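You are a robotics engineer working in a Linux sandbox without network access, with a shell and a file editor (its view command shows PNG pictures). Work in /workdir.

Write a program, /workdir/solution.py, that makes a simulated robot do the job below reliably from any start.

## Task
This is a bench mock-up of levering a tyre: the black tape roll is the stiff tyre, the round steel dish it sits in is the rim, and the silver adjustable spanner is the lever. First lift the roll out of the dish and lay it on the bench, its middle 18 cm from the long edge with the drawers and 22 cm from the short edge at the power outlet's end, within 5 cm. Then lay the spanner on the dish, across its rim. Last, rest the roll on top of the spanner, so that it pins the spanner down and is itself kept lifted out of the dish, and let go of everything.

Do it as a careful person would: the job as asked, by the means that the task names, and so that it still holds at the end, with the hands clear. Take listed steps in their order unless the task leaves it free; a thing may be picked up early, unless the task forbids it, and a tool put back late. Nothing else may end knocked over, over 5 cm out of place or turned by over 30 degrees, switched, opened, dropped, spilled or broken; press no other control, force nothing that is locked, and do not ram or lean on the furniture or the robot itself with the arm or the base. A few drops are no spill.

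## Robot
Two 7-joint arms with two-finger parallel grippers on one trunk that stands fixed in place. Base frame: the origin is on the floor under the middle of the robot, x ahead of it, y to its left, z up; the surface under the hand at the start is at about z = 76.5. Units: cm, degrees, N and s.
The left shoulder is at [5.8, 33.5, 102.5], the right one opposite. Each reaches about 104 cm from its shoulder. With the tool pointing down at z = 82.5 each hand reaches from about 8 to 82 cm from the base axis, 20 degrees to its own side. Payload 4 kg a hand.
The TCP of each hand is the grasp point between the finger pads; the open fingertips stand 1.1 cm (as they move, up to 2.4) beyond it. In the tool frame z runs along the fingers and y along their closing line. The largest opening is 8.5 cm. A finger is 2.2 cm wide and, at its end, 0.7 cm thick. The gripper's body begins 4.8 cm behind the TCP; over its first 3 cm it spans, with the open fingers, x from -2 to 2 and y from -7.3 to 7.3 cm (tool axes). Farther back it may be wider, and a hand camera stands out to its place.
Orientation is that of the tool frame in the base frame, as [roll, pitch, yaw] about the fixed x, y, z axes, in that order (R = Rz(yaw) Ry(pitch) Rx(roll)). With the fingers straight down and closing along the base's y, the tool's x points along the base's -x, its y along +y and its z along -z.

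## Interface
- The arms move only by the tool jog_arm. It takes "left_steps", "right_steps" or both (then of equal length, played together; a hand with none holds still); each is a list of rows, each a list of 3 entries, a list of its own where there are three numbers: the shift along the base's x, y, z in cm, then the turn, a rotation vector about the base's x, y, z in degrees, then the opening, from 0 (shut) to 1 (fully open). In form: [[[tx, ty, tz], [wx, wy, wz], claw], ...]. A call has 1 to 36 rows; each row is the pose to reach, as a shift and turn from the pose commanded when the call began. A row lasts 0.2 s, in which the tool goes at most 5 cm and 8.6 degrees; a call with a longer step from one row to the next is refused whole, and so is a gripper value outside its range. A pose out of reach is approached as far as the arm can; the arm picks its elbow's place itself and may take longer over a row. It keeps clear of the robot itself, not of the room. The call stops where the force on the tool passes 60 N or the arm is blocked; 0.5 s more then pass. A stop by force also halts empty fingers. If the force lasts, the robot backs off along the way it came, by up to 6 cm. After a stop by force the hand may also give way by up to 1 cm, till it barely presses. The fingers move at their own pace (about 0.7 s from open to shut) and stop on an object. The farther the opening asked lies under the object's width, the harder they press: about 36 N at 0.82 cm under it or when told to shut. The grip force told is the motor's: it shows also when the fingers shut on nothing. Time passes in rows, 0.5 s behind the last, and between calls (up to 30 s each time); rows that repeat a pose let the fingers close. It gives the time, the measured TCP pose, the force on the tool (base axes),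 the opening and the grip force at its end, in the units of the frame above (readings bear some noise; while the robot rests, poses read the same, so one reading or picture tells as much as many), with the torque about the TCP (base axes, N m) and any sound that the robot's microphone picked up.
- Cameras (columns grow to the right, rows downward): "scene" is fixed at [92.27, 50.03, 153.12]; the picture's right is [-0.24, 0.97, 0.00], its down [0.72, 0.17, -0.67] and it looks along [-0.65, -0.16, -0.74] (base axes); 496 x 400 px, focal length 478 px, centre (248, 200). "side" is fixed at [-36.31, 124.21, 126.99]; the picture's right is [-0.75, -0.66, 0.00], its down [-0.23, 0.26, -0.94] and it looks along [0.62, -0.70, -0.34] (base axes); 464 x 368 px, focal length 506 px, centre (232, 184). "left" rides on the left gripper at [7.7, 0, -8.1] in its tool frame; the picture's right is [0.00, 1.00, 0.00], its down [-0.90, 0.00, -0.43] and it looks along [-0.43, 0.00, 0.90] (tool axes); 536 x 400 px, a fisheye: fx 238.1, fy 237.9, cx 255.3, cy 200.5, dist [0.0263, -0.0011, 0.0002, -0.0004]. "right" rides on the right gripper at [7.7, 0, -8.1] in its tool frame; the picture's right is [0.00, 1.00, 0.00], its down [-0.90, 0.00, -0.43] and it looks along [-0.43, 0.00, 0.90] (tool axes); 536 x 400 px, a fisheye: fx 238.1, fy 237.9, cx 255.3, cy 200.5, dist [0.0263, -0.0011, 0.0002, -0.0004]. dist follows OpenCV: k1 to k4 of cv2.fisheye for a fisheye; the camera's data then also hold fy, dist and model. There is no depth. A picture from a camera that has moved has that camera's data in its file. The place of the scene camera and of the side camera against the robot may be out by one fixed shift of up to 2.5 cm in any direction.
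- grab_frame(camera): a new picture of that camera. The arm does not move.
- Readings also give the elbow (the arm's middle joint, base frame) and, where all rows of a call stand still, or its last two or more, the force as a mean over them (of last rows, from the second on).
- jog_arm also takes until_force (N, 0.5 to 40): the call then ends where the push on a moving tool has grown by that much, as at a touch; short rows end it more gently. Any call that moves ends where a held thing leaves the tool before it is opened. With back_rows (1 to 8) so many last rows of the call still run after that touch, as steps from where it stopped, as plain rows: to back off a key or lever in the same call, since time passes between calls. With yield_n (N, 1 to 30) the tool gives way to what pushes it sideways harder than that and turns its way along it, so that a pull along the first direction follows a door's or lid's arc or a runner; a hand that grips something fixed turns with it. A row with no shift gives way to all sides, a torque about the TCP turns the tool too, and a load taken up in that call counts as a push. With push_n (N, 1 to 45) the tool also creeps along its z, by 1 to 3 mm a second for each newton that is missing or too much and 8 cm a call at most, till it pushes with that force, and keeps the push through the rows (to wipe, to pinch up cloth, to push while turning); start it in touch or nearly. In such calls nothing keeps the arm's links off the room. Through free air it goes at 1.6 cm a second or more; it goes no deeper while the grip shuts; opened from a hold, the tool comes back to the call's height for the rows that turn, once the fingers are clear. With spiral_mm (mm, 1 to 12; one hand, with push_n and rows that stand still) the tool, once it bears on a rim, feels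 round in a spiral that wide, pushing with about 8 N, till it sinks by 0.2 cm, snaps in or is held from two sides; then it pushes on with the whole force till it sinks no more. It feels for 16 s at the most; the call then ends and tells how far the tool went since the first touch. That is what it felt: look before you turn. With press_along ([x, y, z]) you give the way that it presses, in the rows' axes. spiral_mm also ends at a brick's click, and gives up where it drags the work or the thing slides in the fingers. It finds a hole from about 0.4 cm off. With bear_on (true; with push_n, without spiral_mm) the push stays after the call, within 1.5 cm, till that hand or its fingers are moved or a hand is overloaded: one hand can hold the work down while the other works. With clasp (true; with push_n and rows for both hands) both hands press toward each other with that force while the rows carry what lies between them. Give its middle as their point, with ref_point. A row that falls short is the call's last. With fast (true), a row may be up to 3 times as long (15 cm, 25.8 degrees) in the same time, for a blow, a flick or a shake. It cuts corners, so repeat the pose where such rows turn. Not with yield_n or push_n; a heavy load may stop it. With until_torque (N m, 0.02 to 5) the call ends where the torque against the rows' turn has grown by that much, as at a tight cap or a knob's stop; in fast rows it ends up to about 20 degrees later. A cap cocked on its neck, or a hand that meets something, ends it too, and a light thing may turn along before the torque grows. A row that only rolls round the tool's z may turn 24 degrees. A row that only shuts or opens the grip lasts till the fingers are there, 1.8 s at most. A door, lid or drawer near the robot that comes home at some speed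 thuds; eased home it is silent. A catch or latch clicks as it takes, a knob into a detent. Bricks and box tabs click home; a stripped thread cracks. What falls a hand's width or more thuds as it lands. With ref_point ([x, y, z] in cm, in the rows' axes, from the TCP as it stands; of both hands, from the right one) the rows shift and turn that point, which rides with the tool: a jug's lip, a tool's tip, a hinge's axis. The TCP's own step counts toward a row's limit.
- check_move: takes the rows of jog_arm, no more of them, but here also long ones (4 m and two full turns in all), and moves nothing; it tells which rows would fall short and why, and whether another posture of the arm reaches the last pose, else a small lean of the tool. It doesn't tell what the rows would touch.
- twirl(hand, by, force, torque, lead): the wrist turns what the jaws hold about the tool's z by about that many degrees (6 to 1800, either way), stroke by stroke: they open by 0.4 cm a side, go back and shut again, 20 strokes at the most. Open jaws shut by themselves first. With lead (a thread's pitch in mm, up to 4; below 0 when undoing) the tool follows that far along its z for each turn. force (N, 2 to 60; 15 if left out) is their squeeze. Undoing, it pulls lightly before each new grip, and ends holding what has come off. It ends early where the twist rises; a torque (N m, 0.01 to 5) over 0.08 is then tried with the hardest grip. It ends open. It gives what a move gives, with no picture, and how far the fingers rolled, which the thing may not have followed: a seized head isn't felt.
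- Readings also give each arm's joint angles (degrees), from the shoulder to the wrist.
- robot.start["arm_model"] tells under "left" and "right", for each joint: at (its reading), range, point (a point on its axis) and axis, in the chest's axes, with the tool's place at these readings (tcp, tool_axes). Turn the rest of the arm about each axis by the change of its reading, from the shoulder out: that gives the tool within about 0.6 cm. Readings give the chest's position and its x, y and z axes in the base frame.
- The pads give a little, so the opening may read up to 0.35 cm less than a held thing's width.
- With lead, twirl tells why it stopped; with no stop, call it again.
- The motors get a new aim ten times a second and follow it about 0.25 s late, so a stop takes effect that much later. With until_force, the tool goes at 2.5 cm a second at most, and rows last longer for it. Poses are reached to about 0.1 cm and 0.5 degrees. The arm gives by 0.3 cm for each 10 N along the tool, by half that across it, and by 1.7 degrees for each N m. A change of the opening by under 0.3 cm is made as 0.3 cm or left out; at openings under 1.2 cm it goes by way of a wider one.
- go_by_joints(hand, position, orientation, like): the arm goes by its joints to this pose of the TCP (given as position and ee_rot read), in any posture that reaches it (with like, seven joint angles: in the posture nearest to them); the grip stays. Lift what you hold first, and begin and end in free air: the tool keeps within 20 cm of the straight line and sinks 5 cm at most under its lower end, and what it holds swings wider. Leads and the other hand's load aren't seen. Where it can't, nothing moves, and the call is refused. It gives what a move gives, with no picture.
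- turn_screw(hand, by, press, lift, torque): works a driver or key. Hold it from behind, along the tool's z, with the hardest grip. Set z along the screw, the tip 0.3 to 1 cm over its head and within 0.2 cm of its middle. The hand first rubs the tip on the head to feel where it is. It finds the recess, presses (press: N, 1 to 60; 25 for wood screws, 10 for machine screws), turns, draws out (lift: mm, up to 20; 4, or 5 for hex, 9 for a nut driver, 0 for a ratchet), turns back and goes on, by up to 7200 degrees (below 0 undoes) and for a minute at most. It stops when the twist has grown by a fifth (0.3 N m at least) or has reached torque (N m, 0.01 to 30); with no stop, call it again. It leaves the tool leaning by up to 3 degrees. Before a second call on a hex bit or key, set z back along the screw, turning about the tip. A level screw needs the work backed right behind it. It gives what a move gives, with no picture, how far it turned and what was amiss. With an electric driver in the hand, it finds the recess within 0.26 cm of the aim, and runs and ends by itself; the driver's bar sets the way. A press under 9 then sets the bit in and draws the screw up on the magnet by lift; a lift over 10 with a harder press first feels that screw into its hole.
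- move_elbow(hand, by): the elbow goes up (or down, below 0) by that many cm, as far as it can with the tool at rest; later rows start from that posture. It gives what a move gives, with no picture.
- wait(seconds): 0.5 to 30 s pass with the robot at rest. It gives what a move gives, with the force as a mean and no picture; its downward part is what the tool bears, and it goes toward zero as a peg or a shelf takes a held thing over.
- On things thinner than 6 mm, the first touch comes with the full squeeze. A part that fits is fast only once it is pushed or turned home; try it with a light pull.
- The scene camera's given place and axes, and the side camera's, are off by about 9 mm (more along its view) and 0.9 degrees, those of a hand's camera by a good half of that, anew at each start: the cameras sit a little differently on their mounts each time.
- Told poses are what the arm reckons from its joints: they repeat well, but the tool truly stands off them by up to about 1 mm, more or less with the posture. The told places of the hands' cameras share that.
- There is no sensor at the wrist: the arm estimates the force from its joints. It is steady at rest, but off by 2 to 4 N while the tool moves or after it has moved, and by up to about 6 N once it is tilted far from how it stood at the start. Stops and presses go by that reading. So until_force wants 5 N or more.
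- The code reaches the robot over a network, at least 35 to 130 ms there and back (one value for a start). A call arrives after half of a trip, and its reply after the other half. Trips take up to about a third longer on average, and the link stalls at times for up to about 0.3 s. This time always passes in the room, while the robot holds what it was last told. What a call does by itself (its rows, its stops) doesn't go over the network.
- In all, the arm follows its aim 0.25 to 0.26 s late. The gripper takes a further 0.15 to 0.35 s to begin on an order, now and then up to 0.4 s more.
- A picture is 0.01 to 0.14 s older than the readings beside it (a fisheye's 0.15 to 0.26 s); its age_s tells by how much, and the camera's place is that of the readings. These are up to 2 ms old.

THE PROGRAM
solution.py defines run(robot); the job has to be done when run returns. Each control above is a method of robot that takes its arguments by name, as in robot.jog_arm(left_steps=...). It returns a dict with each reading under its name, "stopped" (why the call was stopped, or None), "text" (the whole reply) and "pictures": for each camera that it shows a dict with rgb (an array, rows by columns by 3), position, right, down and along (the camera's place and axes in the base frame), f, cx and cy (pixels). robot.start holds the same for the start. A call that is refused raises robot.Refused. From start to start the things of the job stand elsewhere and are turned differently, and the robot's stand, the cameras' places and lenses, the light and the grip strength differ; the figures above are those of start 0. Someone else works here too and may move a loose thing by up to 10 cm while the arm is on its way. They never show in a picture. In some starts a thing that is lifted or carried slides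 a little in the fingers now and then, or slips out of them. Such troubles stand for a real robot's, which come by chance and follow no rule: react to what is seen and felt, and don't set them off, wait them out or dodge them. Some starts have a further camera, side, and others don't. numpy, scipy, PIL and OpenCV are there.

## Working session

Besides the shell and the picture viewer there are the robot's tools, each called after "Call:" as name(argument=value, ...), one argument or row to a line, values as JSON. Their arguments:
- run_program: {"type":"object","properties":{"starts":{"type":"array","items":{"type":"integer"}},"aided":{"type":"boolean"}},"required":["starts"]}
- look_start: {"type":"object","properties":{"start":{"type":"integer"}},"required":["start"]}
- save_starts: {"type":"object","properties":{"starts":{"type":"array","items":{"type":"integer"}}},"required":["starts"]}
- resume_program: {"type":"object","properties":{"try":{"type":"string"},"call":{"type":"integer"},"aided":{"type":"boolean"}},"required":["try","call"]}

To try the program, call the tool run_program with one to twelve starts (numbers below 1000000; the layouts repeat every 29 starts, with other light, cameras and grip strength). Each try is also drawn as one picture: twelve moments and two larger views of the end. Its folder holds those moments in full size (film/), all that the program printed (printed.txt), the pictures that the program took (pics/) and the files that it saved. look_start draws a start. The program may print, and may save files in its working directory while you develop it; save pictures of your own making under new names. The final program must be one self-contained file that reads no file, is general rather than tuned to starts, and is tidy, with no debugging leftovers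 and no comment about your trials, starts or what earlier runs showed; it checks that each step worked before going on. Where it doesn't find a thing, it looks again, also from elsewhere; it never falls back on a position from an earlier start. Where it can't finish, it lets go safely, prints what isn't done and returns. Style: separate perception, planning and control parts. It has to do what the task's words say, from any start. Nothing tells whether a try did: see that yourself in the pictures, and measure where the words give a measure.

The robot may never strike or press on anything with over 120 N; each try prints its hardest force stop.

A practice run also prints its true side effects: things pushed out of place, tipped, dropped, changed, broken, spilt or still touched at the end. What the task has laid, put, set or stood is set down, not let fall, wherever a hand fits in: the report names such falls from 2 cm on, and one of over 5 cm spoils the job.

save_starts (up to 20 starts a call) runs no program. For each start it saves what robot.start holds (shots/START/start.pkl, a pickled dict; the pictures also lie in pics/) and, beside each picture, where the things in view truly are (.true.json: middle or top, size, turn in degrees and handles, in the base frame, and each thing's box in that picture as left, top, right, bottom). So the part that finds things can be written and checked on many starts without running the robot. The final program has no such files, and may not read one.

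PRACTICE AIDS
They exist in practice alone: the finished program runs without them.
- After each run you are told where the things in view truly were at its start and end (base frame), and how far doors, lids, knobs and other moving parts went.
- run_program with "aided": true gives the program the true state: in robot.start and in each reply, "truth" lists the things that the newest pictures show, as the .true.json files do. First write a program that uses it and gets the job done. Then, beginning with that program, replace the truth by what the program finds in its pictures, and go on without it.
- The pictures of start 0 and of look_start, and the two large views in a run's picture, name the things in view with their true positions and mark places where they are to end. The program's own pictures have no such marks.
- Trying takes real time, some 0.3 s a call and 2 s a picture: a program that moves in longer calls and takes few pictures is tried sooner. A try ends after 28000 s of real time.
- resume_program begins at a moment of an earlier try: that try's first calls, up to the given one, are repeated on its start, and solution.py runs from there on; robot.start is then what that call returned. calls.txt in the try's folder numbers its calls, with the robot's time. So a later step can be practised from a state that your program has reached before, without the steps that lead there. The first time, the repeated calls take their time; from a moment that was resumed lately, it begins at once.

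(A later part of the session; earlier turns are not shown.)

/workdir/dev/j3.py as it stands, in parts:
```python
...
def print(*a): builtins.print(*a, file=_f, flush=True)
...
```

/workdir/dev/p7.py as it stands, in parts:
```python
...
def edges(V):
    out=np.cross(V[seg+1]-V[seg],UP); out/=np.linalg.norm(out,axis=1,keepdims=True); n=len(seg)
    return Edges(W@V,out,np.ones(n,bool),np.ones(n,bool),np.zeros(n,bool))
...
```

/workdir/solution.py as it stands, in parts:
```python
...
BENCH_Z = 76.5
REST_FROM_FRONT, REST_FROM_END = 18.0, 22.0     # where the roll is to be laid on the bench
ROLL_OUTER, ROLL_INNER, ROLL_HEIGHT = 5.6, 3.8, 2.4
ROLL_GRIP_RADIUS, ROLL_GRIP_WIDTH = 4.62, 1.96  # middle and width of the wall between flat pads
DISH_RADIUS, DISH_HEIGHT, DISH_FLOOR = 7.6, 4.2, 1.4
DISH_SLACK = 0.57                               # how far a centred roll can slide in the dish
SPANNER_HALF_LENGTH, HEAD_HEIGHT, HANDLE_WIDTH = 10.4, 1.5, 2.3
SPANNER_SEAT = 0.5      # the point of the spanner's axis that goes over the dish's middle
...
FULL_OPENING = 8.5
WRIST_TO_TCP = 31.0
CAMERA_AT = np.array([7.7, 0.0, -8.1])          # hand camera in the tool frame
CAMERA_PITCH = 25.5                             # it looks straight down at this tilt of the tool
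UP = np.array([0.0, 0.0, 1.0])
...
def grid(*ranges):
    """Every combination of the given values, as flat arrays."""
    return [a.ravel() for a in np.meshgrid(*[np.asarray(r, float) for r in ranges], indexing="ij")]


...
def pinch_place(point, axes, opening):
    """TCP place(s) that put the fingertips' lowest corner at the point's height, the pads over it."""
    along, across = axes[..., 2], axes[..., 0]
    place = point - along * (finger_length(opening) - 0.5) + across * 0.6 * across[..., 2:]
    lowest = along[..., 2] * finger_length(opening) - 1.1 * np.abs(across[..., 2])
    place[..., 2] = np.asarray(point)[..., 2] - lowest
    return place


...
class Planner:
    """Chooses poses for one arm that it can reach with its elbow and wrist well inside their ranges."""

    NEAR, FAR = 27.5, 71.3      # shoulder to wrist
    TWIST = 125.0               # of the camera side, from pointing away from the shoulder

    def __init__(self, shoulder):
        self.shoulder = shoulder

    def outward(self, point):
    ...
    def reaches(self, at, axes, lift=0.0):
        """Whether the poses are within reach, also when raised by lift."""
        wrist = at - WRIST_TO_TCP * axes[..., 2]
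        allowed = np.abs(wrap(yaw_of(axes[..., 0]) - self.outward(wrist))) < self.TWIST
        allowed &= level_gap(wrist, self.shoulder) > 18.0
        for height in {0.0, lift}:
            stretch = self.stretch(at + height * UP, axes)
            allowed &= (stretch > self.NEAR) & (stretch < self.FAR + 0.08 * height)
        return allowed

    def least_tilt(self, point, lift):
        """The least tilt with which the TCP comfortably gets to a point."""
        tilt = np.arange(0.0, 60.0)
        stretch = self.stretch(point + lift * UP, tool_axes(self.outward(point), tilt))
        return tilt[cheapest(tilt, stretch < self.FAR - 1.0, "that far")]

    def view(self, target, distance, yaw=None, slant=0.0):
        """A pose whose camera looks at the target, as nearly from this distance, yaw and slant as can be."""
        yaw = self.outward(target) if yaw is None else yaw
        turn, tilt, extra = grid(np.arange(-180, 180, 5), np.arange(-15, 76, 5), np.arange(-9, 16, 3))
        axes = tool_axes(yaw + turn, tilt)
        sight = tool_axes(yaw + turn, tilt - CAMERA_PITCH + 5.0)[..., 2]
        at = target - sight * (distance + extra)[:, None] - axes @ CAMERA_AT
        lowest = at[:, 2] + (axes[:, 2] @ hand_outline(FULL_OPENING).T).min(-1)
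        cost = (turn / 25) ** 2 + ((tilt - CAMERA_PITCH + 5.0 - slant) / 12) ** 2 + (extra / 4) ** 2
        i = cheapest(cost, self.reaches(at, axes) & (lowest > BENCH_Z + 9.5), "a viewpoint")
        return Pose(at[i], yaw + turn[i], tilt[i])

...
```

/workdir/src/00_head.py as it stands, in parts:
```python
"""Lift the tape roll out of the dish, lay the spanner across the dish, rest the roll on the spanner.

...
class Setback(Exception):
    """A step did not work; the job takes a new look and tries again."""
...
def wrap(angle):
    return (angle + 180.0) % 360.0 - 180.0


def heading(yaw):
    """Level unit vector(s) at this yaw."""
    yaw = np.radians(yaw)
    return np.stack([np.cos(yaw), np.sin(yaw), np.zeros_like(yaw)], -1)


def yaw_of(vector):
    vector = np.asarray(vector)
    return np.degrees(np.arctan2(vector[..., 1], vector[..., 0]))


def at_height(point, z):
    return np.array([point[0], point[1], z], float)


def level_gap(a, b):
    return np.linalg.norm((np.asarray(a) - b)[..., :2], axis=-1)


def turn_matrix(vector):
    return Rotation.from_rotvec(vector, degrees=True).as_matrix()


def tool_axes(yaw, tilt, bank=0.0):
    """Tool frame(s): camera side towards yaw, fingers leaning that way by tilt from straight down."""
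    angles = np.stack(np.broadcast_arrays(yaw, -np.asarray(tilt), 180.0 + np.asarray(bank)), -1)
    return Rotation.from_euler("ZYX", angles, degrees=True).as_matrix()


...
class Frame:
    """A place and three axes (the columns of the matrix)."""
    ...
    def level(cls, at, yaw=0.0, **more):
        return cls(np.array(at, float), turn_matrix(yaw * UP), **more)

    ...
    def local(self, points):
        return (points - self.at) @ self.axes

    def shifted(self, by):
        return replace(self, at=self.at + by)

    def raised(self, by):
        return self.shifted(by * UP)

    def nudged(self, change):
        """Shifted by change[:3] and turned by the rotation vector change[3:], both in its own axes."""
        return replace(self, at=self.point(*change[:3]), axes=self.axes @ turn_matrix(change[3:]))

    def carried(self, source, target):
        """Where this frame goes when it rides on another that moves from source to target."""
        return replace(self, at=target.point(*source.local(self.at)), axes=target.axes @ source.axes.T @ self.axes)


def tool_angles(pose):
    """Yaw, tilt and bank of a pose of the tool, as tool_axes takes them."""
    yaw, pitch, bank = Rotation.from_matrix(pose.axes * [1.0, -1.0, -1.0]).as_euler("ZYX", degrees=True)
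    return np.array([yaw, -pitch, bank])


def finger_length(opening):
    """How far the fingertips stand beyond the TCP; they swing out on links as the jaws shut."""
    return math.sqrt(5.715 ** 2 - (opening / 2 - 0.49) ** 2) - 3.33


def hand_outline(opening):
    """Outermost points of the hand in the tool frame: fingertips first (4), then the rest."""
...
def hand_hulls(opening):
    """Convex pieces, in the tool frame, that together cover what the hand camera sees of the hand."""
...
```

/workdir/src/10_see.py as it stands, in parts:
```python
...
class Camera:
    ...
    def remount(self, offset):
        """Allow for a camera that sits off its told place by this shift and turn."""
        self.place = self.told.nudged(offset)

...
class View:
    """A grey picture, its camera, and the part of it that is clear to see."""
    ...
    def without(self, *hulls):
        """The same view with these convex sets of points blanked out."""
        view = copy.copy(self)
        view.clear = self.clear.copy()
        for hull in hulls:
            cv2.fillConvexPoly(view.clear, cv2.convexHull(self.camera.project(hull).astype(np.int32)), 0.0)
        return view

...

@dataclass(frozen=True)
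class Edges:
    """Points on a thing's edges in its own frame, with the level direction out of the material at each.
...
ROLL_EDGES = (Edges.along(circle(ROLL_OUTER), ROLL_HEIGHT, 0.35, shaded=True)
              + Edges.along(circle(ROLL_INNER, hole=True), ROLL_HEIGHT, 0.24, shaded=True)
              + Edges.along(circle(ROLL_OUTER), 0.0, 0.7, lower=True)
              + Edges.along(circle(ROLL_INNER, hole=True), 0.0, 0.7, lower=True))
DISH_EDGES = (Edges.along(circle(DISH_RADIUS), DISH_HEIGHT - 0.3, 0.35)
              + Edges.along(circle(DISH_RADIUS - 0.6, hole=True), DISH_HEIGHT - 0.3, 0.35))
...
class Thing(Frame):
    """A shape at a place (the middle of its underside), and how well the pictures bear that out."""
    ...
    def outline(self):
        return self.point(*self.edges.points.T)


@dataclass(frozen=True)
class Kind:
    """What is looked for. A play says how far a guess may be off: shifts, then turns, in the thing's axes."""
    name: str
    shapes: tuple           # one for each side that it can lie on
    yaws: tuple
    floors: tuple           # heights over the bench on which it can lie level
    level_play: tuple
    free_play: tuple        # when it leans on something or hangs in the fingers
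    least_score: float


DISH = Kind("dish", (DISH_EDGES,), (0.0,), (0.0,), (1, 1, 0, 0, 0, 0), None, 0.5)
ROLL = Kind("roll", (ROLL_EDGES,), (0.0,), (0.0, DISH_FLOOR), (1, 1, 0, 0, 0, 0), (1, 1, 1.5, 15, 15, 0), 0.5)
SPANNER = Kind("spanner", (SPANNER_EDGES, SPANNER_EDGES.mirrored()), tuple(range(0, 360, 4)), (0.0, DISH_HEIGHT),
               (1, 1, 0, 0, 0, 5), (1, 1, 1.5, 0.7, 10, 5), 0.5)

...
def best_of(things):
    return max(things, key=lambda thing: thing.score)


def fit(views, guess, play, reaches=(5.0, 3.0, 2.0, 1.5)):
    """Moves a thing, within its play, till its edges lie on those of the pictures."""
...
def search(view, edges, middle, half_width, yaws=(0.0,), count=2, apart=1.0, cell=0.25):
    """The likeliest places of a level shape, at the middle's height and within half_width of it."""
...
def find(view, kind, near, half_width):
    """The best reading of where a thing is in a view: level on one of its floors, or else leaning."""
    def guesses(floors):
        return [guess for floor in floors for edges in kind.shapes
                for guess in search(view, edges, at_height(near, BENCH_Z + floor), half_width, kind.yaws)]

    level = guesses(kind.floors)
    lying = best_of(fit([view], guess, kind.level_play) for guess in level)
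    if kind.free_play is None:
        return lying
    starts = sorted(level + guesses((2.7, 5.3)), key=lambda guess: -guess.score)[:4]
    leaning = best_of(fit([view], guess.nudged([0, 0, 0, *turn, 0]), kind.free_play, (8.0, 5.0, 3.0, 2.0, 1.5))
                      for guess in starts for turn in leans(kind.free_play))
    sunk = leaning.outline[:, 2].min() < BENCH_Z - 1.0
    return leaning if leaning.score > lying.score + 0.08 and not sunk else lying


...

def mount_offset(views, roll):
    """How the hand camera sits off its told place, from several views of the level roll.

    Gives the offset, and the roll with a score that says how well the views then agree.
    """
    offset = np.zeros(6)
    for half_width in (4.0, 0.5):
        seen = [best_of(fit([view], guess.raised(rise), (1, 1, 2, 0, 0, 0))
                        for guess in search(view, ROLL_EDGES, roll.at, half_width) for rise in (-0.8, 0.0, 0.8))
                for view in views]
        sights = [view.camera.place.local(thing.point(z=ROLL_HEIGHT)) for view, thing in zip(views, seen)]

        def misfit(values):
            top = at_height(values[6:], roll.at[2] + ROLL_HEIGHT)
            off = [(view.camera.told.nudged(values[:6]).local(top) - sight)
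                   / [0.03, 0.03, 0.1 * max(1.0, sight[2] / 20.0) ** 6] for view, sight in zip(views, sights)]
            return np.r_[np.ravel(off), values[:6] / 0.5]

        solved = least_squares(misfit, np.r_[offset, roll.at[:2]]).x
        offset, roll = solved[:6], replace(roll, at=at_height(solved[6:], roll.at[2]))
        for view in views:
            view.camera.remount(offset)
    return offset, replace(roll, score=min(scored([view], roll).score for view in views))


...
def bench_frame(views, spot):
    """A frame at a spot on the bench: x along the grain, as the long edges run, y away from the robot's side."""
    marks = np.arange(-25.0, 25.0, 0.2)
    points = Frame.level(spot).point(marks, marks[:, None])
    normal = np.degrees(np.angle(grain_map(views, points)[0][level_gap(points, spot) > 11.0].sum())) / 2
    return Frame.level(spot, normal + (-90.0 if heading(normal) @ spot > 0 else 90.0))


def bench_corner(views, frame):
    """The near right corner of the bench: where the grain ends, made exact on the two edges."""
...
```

View /workdir/v/a.png

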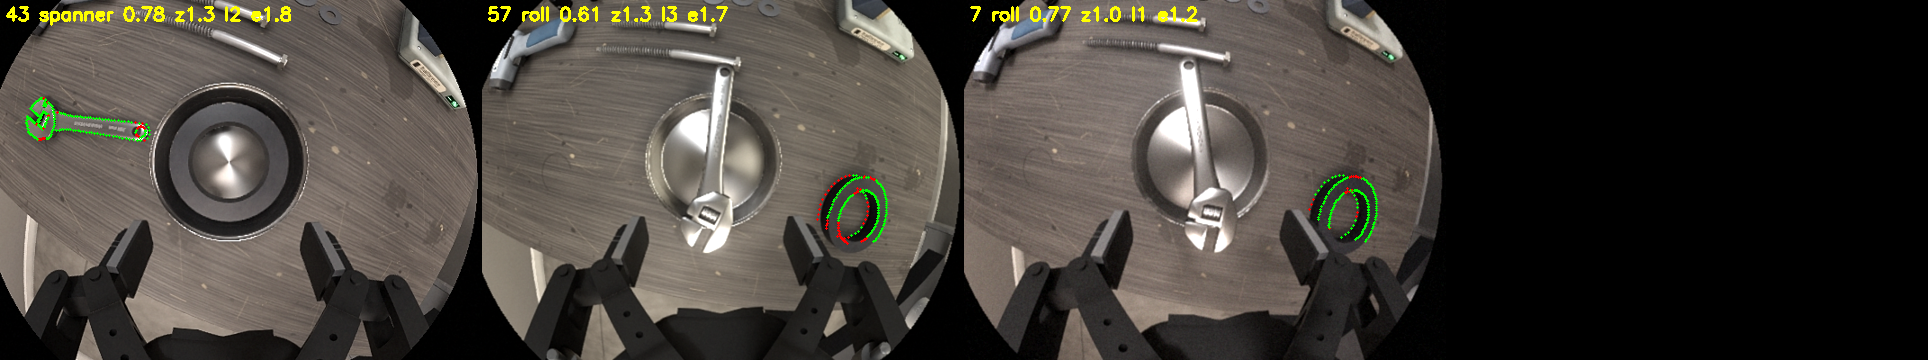

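```bash
cd /workdir && cp src/20_plan.py dev/old_plan.py && cp src/30_ctrl.py dev/old_ctrl.py && python3 - <<'E'
s=open('src/10_see.py').read()
s=s.replace('''        return self.point(*self.edges.points.T)

''','''        return self.point(*self.edges.points.T)

    @property
    def lowest(self):
        return self.point(*self.edges.points.T[:2])[:, 2].min()

    @property
    def highest(self):
        return self.outline[:, 2].max() + 0.25

''',1)
s=s.replace('''@dataclass(frozen=True)
class Kind:''','''@dataclass(frozen=True, eq=False)
class Kind:''')
s=s.replace('''    least_score: float

''','''    least_score: float

    def play(self, thing):
        return self.level_play if thing.lean < 0.01 else self.free_play

''')
s=s.replace("(1, 1, 0, 0, 0, 0), None, 0.5)","(1, 1, 0, 0, 0, 0), None, 0.42)").replace("(1, 1, 1.5, 0.7, 10, 5), 0.5)","(1, 1, 1.5, 0.7, 10, 5), 0.47)")
s=s.replace("    sunk = leaning.outline[:, 2].min() < BENCH_Z - 1.0\n    return leaning if leaning.score > lying.score + 0.08 and not sunk else lying","    return leaning if leaning.score > lying.score + 0.08 and leaning.lowest > BENCH_Z - 1.0 else lying")
s=s.replace('''def mount_offset(''','''def find_held(view, kind, expected, hand):
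    """Where a thing is in the fingers, in which it may have slid or turned from where it is expected."""
    slides = [(0, 0, 0), (0.9, 0, 0), (-0.9, 0, 0), (0, 0.6, 0), (0, 0, 8.0), (0, 0, -8.0)]
    return best_of(fit([view], expected.carried(hand, hand.nudged([x, 0, z, 0, turn, 0])), kind.free_play,
                       (7.0, 4.0, 2.5, 1.5)) for x, z, turn in slides)


def mount_offset(''')
open('src/10_see.py','w').write(s)
E
cat > src/20_plan.py <<'E'
# ======================================================================================
# Planning: what the job asks for
# ======================================================================================

def rest_seat(corner):
    """Where the roll is to lie. Seen from the drawers, the power outlet's end of the bench is on the right."""
    return Frame.level(corner.point(-REST_FROM_END, REST_FROM_FRONT))


def rim_seat(dish):
    return Frame.level(dish.point(z=DISH_HEIGHT))


def stack_seat(spanner):
    return Frame.level(spanner.point(SPANNER_SEAT, 0.0, STACK_HEIGHT), spanner.yaw).nudged([0, 0, 0, 0, -STACK_SLOPE, 0])


def lies_at(roll, seat):
    return level_gap(roll.at, seat.at) < 3.0 and abs(roll.at[2] - BENCH_Z) < 0.5 and roll.lean < 4.0


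def lies_in(roll, dish):
    return level_gap(roll.at, dish.at) < 1.5 and roll.at[2] < BENCH_Z + DISH_FLOOR + 0.5 and roll.lean < 5.0


def lies_across(spanner, dish):
    off = spanner.local(rim_seat(dish).at) - [SPANNER_SEAT, 0.0, 0.0]
    return bool(np.all(np.abs(off) < [1.5, 1.2, 0.6])) and spanner.lean < 4.0


def rests_on(roll, spanner):
    return bool(np.all(np.abs(stack_seat(spanner).local(roll.at)) < [1.4, 0.7, 0.6])) and roll.lean < 7.0


def in_the_way(roll, dish, spanner):
    """Whether the roll has to be put aside before the spanner can be taken and laid on the dish."""
    on_spanner = level_gap(spanner.outline, roll.at).min() < ROLL_OUTER and roll.at[2] > spanner.at[2]
    return on_spanner or level_gap(roll.at, dish.at) < DISH_RADIUS + ROLL_OUTER + 1.0


# ======================================================================================
# Planning: poses of the hand
# ======================================================================================

def grid(*ranges):
    """Every combination of the given values, as flat arrays."""
    return [a.ravel() for a in np.meshgrid(*[np.asarray(r, float) for r in ranges], indexing="ij")]


def by_cost(cost, allowed):
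    order = np.argsort(cost)
    return order[allowed[order]]


def first(options, what):
    for option in options:
        return option
    raise Setback(f"there is no way to reach {what}")


def pinch_place(point, axes, opening):
    """TCP place(s) that put the fingertips' lowest corner at the point's height, the pads over it."""
    along, across = axes[..., 2], axes[..., 0]
    place = point - along * (finger_length(opening) - 0.5) + across * 0.6 * across[..., 2:]
    lowest = along[..., 2] * finger_length(opening) - 1.1 * np.abs(across[..., 2])
    place[..., 2] = point[..., 2] - lowest
    return place


def dish_surface(dish):
    """Points all over the dish's floor, wall and rim."""
    radius, yaw = grid(np.r_[0.5:6.2:0.6, 6.2:7.8:0.17], np.arange(0, 360, 4))
    height = np.interp(radius, [6.2, 7.1], [DISH_FLOOR, DISH_HEIGHT])
    return dish.at + radius[:, None] * heading(yaw) + height[:, None] * UP


def hand_hits(pose, opening, points, margin=0.15):
    """Whether the hand at this pose is in the bench or on any of the points."""
    x, y, z = pose.local(points).T
    back, half = finger_length(opening) - z, opening / 2
    links = back > 4.3
    thickness = np.where(links, 4.5, np.interp(back, [0.0, 2.0, 4.3], [0.7, 1.1, 2.0]))
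    inside = (back > -margin) & (np.abs(x) < np.where(links, 2.0, 1.1) + margin)
    inside &= (np.abs(y) < half + thickness + margin) & (links | (np.abs(y) > half - margin))
    height = pose.point(*hand_outline(opening).T)[:, 2] - BENCH_Z
    return inside.any() or height[:4].min() < -0.1 or height[4:].min() < 1.0


@dataclass(frozen=True)
class Grip:
    """The way of the open hand, from the place of its last look to where it shuts."""
    path: list
    opening: float

    @classmethod
    def onto(cls, pose, opening, way, aside=0.0):
        """Coming in against the given way, at first displaced by aside."""
        stops = [(4.0, 1.0), (1.5, 1.0), (0.7, 0.0), (0.0, 0.0)] if np.any(aside) else [(4.0, 0.0), (0.0, 0.0)]
        return cls([pose.shifted(height * way + share * aside) for height, share in stops], opening)

    def is_free(self, points):
        start, end = self.path[0], self.path[-1]
        return not any(hand_hits(end.shifted(t * (start.at - end.at)), self.opening, points) for t in (0.0, 0.3, 0.6))


class Planner:
    """Chooses poses for one arm that it can reach with its elbow and wrist well inside their ranges."""

    NEAR, FAR = 27.5, 71.3      # shoulder to wrist
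    TWIST = 125.0               # of the camera side, from pointing away from the shoulder

    def __init__(self, shoulder):
        self.shoulder = shoulder
        self.shunned = []       # poses on the way to which the fingers met something

    def outward(self, point):
        return yaw_of(point - self.shoulder)

    def stretch(self, at, axes):
        return np.linalg.norm(at - WRIST_TO_TCP * axes[..., 2] - self.shoulder, axis=-1)

    def reaches(self, at, axes, lift=0.0):
        """Whether the poses are within reach, also when raised by lift."""
        wrist = at - WRIST_TO_TCP * axes[..., 2]
        allowed = np.abs(wrap(yaw_of(axes[..., 0]) - self.outward(wrist))) < self.TWIST
        allowed &= level_gap(wrist, self.shoulder) > 18.0
        for height in (0.0, lift):
            stretch = self.stretch(at + height * UP, axes)
            allowed &= (stretch > self.NEAR) & (stretch < self.FAR + 0.08 * height)
        return allowed

    def least_tilt(self, point):
        """The least tilt with which the TCP comfortably gets to a little above a point."""
        tilt = np.arange(0.0, 60.0)
        stretch = self.stretch(point + 5.0 * UP, tool_axes(self.outward(point), tilt))
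        return first(tilt[stretch < self.FAR - 1.0], "that far")

    def aversion(self, at, axes):
        """The extra cost of poses like those that have failed."""
        return sum(8.0 * np.exp(-np.sum((at - pose.at) ** 2, -1) / 3.0 - np.sum((axes - pose.axes) ** 2, (-1, -2)))
                   for pose in self.shunned)

    def view(self, target, distance, turn=0.0, slant=0.0):
        """A pose whose camera looks at the target, as nearly from this distance, turn and slant as can be."""
        yaw, tilt, extra = grid(np.arange(-180, 180, 5), np.arange(-15, 76, 5), np.arange(-9, 16, 3))
        cost = (yaw / 25) ** 2 + ((tilt - CAMERA_PITCH + 5.0 - slant) / 12) ** 2 + (extra / 4) ** 2
        yaw = yaw + self.outward(target) + turn
        axes, sight = tool_axes(yaw, tilt), tool_axes(yaw, tilt - CAMERA_PITCH + 5.0)[..., 2]
        at = target - sight * (distance + extra)[:, None] - axes @ CAMERA_AT
        lowest = at[:, 2] + (axes[:, 2] @ hand_outline(FULL_OPENING).T).min(-1)
        i = first(by_cost(cost, self.reaches(at, axes) & (lowest > BENCH_Z + 11.0)), "a viewpoint")
        return Frame(at[i], axes[i])

    def roll_grip(self, roll, dish, obstacles, destination):
        """A pinch on the roll's wall with which it can also be set down at the destination.

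        In the dish, the outer finger makes room for itself by sliding the roll to the far side on its way down.
        """
        sunk = lies_in(roll, dish)
        turn, tilt, side = grid(np.arange(-180, 180, 5), self.least_tilt(destination) + np.arange(0, 41, 2), (-1, 1))
        yaw = self.outward(roll.at) - roll.yaw + turn
        axes, spoke = tool_axes(yaw, tilt), heading(yaw + 90.0 * side)
        at = pinch_place(ROLL_GRIP_RADIUS * spoke + (0.7 if sunk else 0.4) * UP, axes, ROLL_GRIP_WIDTH)
        at, axes, spoke = roll.point(*at.T), roll.axes @ axes, spoke @ roll.axes.T
        cost = (turn / 45) ** 2 + (tilt / 10) ** 2 + 0.02 * self.stretch(at, axes) + self.aversion(at, axes)
        cost -= 6.0 * spoke[:, 2]
        aside = sunk * ((roll.at - dish.at) * [1.0, 1.0, 0.0] + DISH_SLACK * spoke)
        if sunk:
            cost += 40.0 * np.maximum(spoke @ (roll.at - dish.at) - 0.1, 0.0)
        else:
            obstacles = np.vstack([obstacles, dish_surface(dish)])
        grips = (Grip.onto(Frame(at[i] - aside[i], axes[i]), opening, roll.axes[:, 2], aside[i])
                 for opening in ((2.7,) if sunk else (4.0, 2.9)) for i in by_cost(cost, self.reaches(at, axes, 6.0)))
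        return first((grip for grip in grips if grip.is_free(obstacles)), "the roll")

    def spanner_grip(self, spanner, dish, obstacles):
        """A pinch across the handle, as near to the balance point and as square as reach and room allow."""
        along, flip, skew, tilt = grid(np.arange(0.1, -9.0, -0.8), (0, 180), np.arange(-48, 49, 3), np.arange(0, 59, 2))
        axes = tool_axes(flip + skew, tilt)
        depth = np.minimum(spanner.point(along)[:, 2] - BENCH_Z - 0.1, 0.25)
        at = pinch_place(np.column_stack([along, 0.0 * along, -depth]), axes, HANDLE_WIDTH)
        at, axes = spanner.point(*at.T), spanner.axes @ axes
        cost = (np.abs(skew) / 4 + (along / 1.3) ** 2 + (tilt / 22) ** 2 + np.maximum(tilt - 45, 0) / 2
                + (wrap(yaw_of(axes[..., 0]) - self.outward(spanner.at)) / 100) ** 2 + self.aversion(at, axes))
        allowed = self.reaches(at, axes, 6.0) & (tilt >= self.least_tilt(rim_seat(dish).at))
        width = HANDLE_WIDTH / np.cos(np.radians(skew)) + 2.2 * np.abs(np.tan(np.radians(skew)))
        obstacles = np.vstack([obstacles, dish_surface(dish), spanner.outline + 0.3 * spanner.axes[:, 2]])
        grips = (Grip.onto(Frame(at[i], axes[i]), min(width[i] + room, FULL_OPENING), spanner.axes[:, 2])
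                 for i in by_cost(cost, allowed) for room in (2.2, 1.0))
        return first((grip for grip in grips if grip.is_free(obstacles)), "the spanner")

    def set_down(self, hand, foot, seat, yaw):
        """The pose that brings the foot of the held thing onto the seat, at a yaw as near to this one as can be."""
        poses = [hand.carried(foot, seat.nudged([0, 0, 0, 0, 0, spin])) for spin in range(0, 360, 2)]
        poses.sort(key=lambda pose: abs(wrap(pose.yaw - yaw)))
        return first((pose for pose in poses if self.reaches(pose.at, pose.axes, 3.0)), "the place to set it down")


E
cat > src/30_ctrl.py <<'E'
# ======================================================================================
# Control
# ======================================================================================

class Linkage:
    """One arm's joints as the robot describes them."""

    def __init__(self, start, hand):
        model = start["arm_model"][hand]
        origin, chest = np.array(start["chest position"]), np.array(start["chest axes"])
        self.at, self.limits = np.array(model["at"]), np.array(model["range"]).T
        self.points = origin + np.array(model["point"]) @ chest
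        self.joint_axes = np.array(model["axis"]) @ chest
        self.tcp = origin + np.array(model["tcp"]) @ chest
        self.tool = Rotation.from_euler("xyz", start[hand + "_ee_rot"], degrees=True).as_matrix()
        self.shoulder = self.points[1]

    def tool_at(self, joints):
        turns = turn_matrix(self.joint_axes * (joints - self.at)[:, None])
        at, axes = self.tcp, self.tool
        for turn, point in zip(turns[::-1], self.points[::-1]):
            at, axes = point + turn @ (at - point), turn @ axes
        return at, axes

    def posture(self, pose):
        """Joint angles for a pose, with the elbow up."""
        outward = yaw_of(pose.at - WRIST_TO_TCP * pose.axes[:, 2] - self.shoulder)
        sense = self.joint_axes[0, 2]
        guess = np.array([sense * outward, 35.0, 0.0, 80.0, 0.0, 55.0, sense * wrap(pose.yaw - outward)])

        def misfit(joints):
            at, axes = self.tool_at(joints)
            return np.r_[at - pose.at, 30.0 * (axes - pose.axes).ravel(), 0.01 * joints[2], 0.004 * joints[4]]

        return least_squares(misfit, np.clip(guess, *(self.limits + [[1], [-1]])), bounds=self.limits).x


class Arm:
    """Moves one arm and works its gripper."""

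    def __init__(self, robot, hand):
        self.robot, self.hand = robot, hand
        self.reading = robot.start
        self.linkage = Linkage(robot.start, hand)
        self.shoulder = self.linkage.shoulder
        self.claw = min(1.0, self.opening / FULL_OPENING)

    @property
    def pose(self):
        axes = Rotation.from_euler("xyz", self.reading[self.hand + "_ee_rot"], degrees=True).as_matrix()
        return Frame(np.array(self.reading[self.hand + "_position"], float), axes)

    @property
    def opening(self):
        return self.reading[self.hand + "_gripper_width"]

    @property
    def holding(self):
        return self.claw == 0.0 and self.opening > 1.2

    def _jog(self, poses, **options):
        now = self.pose
        rows = [[(p.at - now.at).tolist(),
                 Rotation.from_matrix(p.axes @ now.axes.T).as_rotvec(degrees=True).tolist(), self.claw]
                for p in poses]
        try:
            self.reading = self.robot.jog_arm(**{self.hand + "_steps": rows}, **options)
        except self.robot.Refused as refusal:
            raise Setback(f"a move was refused ({refusal})") from refusal
        return self.reading["stopped"]

    def _line(self, goal, step):
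        """Poses from here to the goal; the hand turns the way that keeps its last joint in range."""
        now, angles = self.pose, tool_angles(self.pose)
        change = wrap(tool_angles(goal) - angles)
        swing = wrap(yaw_of(goal.at - self.shoulder) - yaw_of(now.at - self.shoulder))
        last_joint = self.reading[self.hand + "_joint angles"][6] + swing - change[0]
        change[0] += 360.0 * round(last_joint / 360.0)
        rows = max(np.linalg.norm(goal.at - now.at) / step, np.abs(change).sum() / min(7.0, 4.0 * step), 1.0)
        return [Frame(now.at + t * (goal.at - now.at), tool_axes(*(angles + t * change)))
                for t in np.linspace(0.0, 1.0, math.ceil(rows) + 1)[1:]]

    def move(self, goal, step=2.5, touch=None):
        """Go straight to the goal, step cm a row. With touch (N), stop at a contact and tell whether there was one."""
        poses = self._line(goal, step)
        options = {"until_force": touch} if touch else {}
        count = 24 if step > 1.0 else 34
        for start in range(0, len(poses), count):
            part = poses[start:start + count]
            stopped = self._jog(part + part[-1:] * 2 * (start + count >= len(poses)), **options)
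            if stopped and touch and "force" in stopped:
                return True
            if stopped:
                raise Setback(f"the arm {stopped.split(';')[0]}")
        if np.linalg.norm(self.pose.at - goal.at) > 1.5:
            raise Setback("the arm fell short of its aim")
        return False

    def _swing(self, goal):
        """Go by the joints, into the elbow-up posture; along a straight line if the robot refuses that."""
        angles = Rotation.from_matrix(goal.axes).as_euler("xyz", degrees=True)
        try:
            self.reading = self.robot.go_by_joints(
                hand=self.hand, position=goal.at.tolist(), orientation=angles.tolist(),
                like=self.linkage.posture(goal).tolist())
        except self.robot.Refused:
            self.move(goal)
        if self.reading["stopped"]:
            raise Setback(f"the arm {self.reading['stopped'].split(';')[0]}")

    def rise_to(self, z):
        if self.pose.at[2] < z - 0.5:
            self.move(self.pose.raised(z - self.pose.at[2]), step=1.5)

    def travel(self, goal, touch=None):
        """Take the empty hand to the goal, over the top of whatever stands on the bench."""
        safe = BENCH_Z + 13.0
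        above = goal.raised(max(safe - goal.at[2], 0.0))
        if level_gap(goal.at, self.pose.at) > 10.0 or abs(wrap(goal.yaw - self.pose.yaw)) > 20.0:
            self.rise_to(safe)
            self._swing(above)
        elif level_gap(goal.at, self.pose.at) > 1.5 and min(goal.at[2], self.pose.at[2]) < safe - 0.5:
            self.rise_to(safe)
            self.move(above)
        return self.move(goal, touch=touch)

    def set_opening(self, width):
        if abs(width / FULL_OPENING - self.claw) > 0.01:
            self.claw = min(1.0, width / FULL_OPENING)
            self._jog([self.pose] * 3)


E
cat > src/40_job.py <<'E'
# ======================================================================================
# Looking around
# ======================================================================================

class Lookout:
    """Takes the hand camera to where things are, and keeps what was last seen of them."""

    def __init__(self, robot, arm, planner):
        self.robot, self.arm, self.planner = robot, arm, planner
        self.mount = np.zeros(6)
        self.known = {}

    def look(self):
        view = View(self.robot.grab_frame(camera=self.arm.hand)["pictures"][self.arm.hand])
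        view.camera.remount(self.mount)
        return view.without(*[self.arm.pose.point(*hull.T) for hull in hand_hulls(self.arm.opening)])

    def look_at(self, target, distance, turn=0.0, slant=0.0):
        self.arm.travel(self.planner.view(target, distance, turn, slant))
        self.arm.set_opening(FULL_OPENING)
        return self.look()

    def places_to_try(self, kind):
        """Where it was last seen; what the fixed cameras suggest; then all round."""
        if kind in self.known:
            yield self.known[kind].at
        landmark = self.known.get(kind) or self.known.get(DISH)
        middle = at_height(landmark.at if landmark else self.arm.shoulder + [50.0, -15.0, 0.0], BENCH_Z)
        for camera in ("scene", "side"):
            if camera in self.robot.start["pictures"]:
                view = View(self.robot.grab_frame(camera=camera)["pictures"][camera])
                for guess in search(view, kind.shapes[0], middle, 50.0, kind.yaws, apart=12.0):
                    if level_gap(guess.at, self.arm.shoulder) < 105.0:
                        yield guess.at
        for yaw in range(0, 360, 60):
            yield middle + 22.0 * heading(self.planner.outward(middle) + yaw)

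    def locate(self, kind):
        """Finds a thing and measures it from right above; gives the thing and that view."""
        hidden = [self.known[ROLL].outline] if kind is not ROLL and ROLL in self.known else []
        for place in self.places_to_try(kind):
            for _ in range(3):
                try:
                    view = self.look_at(at_height(place, max(place[2], BENCH_Z + 2.0) + 1.0), 24.0).without(*hidden)
                except Unreachable:
                    break
                thing = find(view, kind, place, 16.0)
                if level_gap(thing.at, place) < 4.0 and thing.score > kind.least_score:
                    self.known[kind] = thing
                    return thing, view
                if level_gap(thing.at, place) < 4.0 or thing.score < 0.8 * kind.least_score:
                    break
                place = thing.at
        raise Setback(f"the {kind.name} is not to be seen")

    def survey(self):
        """Measures the camera's mount on the roll in the dish, then finds the bench's corner."""
        spot = at_height(self.locate(ROLL)[0].at, BENCH_Z)
        roll = Thing.level(spot + DISH_FLOOR * UP, edges=ROLL_EDGES)
        views = [self.look_at(roll.point(z=ROLL_HEIGHT), *way) for way in ((20, 60), (20, -60), (20, 0, -20), (31,))]
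        mount, roll = mount_offset(views, roll)
        if roll.score < 0.35:
            raise Setback("the views of the roll do not agree")
        self.mount = mount
        self.known = {ROLL: roll, DISH: Thing.level(at_height(roll.at, BENCH_Z), edges=DISH_EDGES)}
        frame, views = bench_frame(views, spot), views[-1:]
        for along, back in ((18.0, -8.0), (34.0, -8.0), (44.0, -4.0), (28.0, -16.0)):
            views.append(self.look_at(frame.point(along, back), 42.0))
            corner = bench_corner(views, frame)
            if len(views) > 2 and corner.score > 0.35:
                return corner
        raise Setback("the bench's corner is not to be seen")


# ======================================================================================
# The job
# ======================================================================================

class Job:
    """Looks, does the first step that is still open, and looks again."""

    ROUNDS = 16
    HOVER = 1.3     # clearance of a carried thing, and its height at the last look before it is set down
    STEPS = ("lay the roll on the bench", "lay the spanner across the dish", "rest the roll on the spanner")

    def __init__(self, robot):
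        self.arm, self.spare_arm = Arm(robot, "left"), Arm(robot, "right")
        self.planner = Planner(self.arm.shoulder)
        self.lookout = Lookout(robot, self.arm, self.planner)
        self.rest = None            # the roll's place on the bench
        self.steps_done = 0
        self.set_by_hand = set()    # things that were set down, and have not been lifted or lost since
        self.way_back = []          # poses that return the held thing to where it was taken

    @property
    def known(self):
        return self.lookout.known

    def run(self):
        for _ in range(self.ROUNDS):
            try:
                if self.advance():
                    break
            except Setback as setback:
                print(f"Setback: {setback}.")
                self.let_go()
        with contextlib.suppress(Setback):
            self.arm.rise_to(BENCH_Z + 24.0)
        open_steps = self.STEPS[self.steps_done:]
        print("Not done: " + "; ".join(open_steps) + "." if open_steps else "Done.")

    def advance(self):
        """Checks the steps in their order and does the first that does not hold; tells whether all hold."""
        if self.rest is None:
            self.spare_arm.travel(Frame(self.spare_arm.shoulder + [34.0, -18.5, 5.5], tool_axes(-29.0, 0.0)))
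            self.rest = rest_seat(self.lookout.survey())
        self.steps_done = min(self.steps_done, 1)
        roll, _ = self.lookout.locate(ROLL)
        if not self.steps_done and not (ROLL in self.set_by_hand and lies_at(roll, self.rest)):
            self.lookout.locate(DISH)
            self.transfer(ROLL, lambda view: self.rest)
            return False
        self.steps_done = 1
        dish, _ = self.lookout.locate(DISH)
        spanner, _ = self.lookout.locate(SPANNER)
        if not (SPANNER in self.set_by_hand and lies_across(spanner, dish)):
            if in_the_way(roll, dish, spanner):
                self.transfer(ROLL, lambda view: self.rest)
            else:
                self.transfer(SPANNER, lambda view: rim_seat(self.follow(DISH, view)))
            return False
        self.steps_done = 2
        if not (ROLL in self.set_by_hand and rests_on(roll, spanner)):
            self.transfer(ROLL, lambda view: stack_seat(self.follow(SPANNER, view)))
            return False
        self.steps_done = 3
        return True
E
```

```text
(no output)
```

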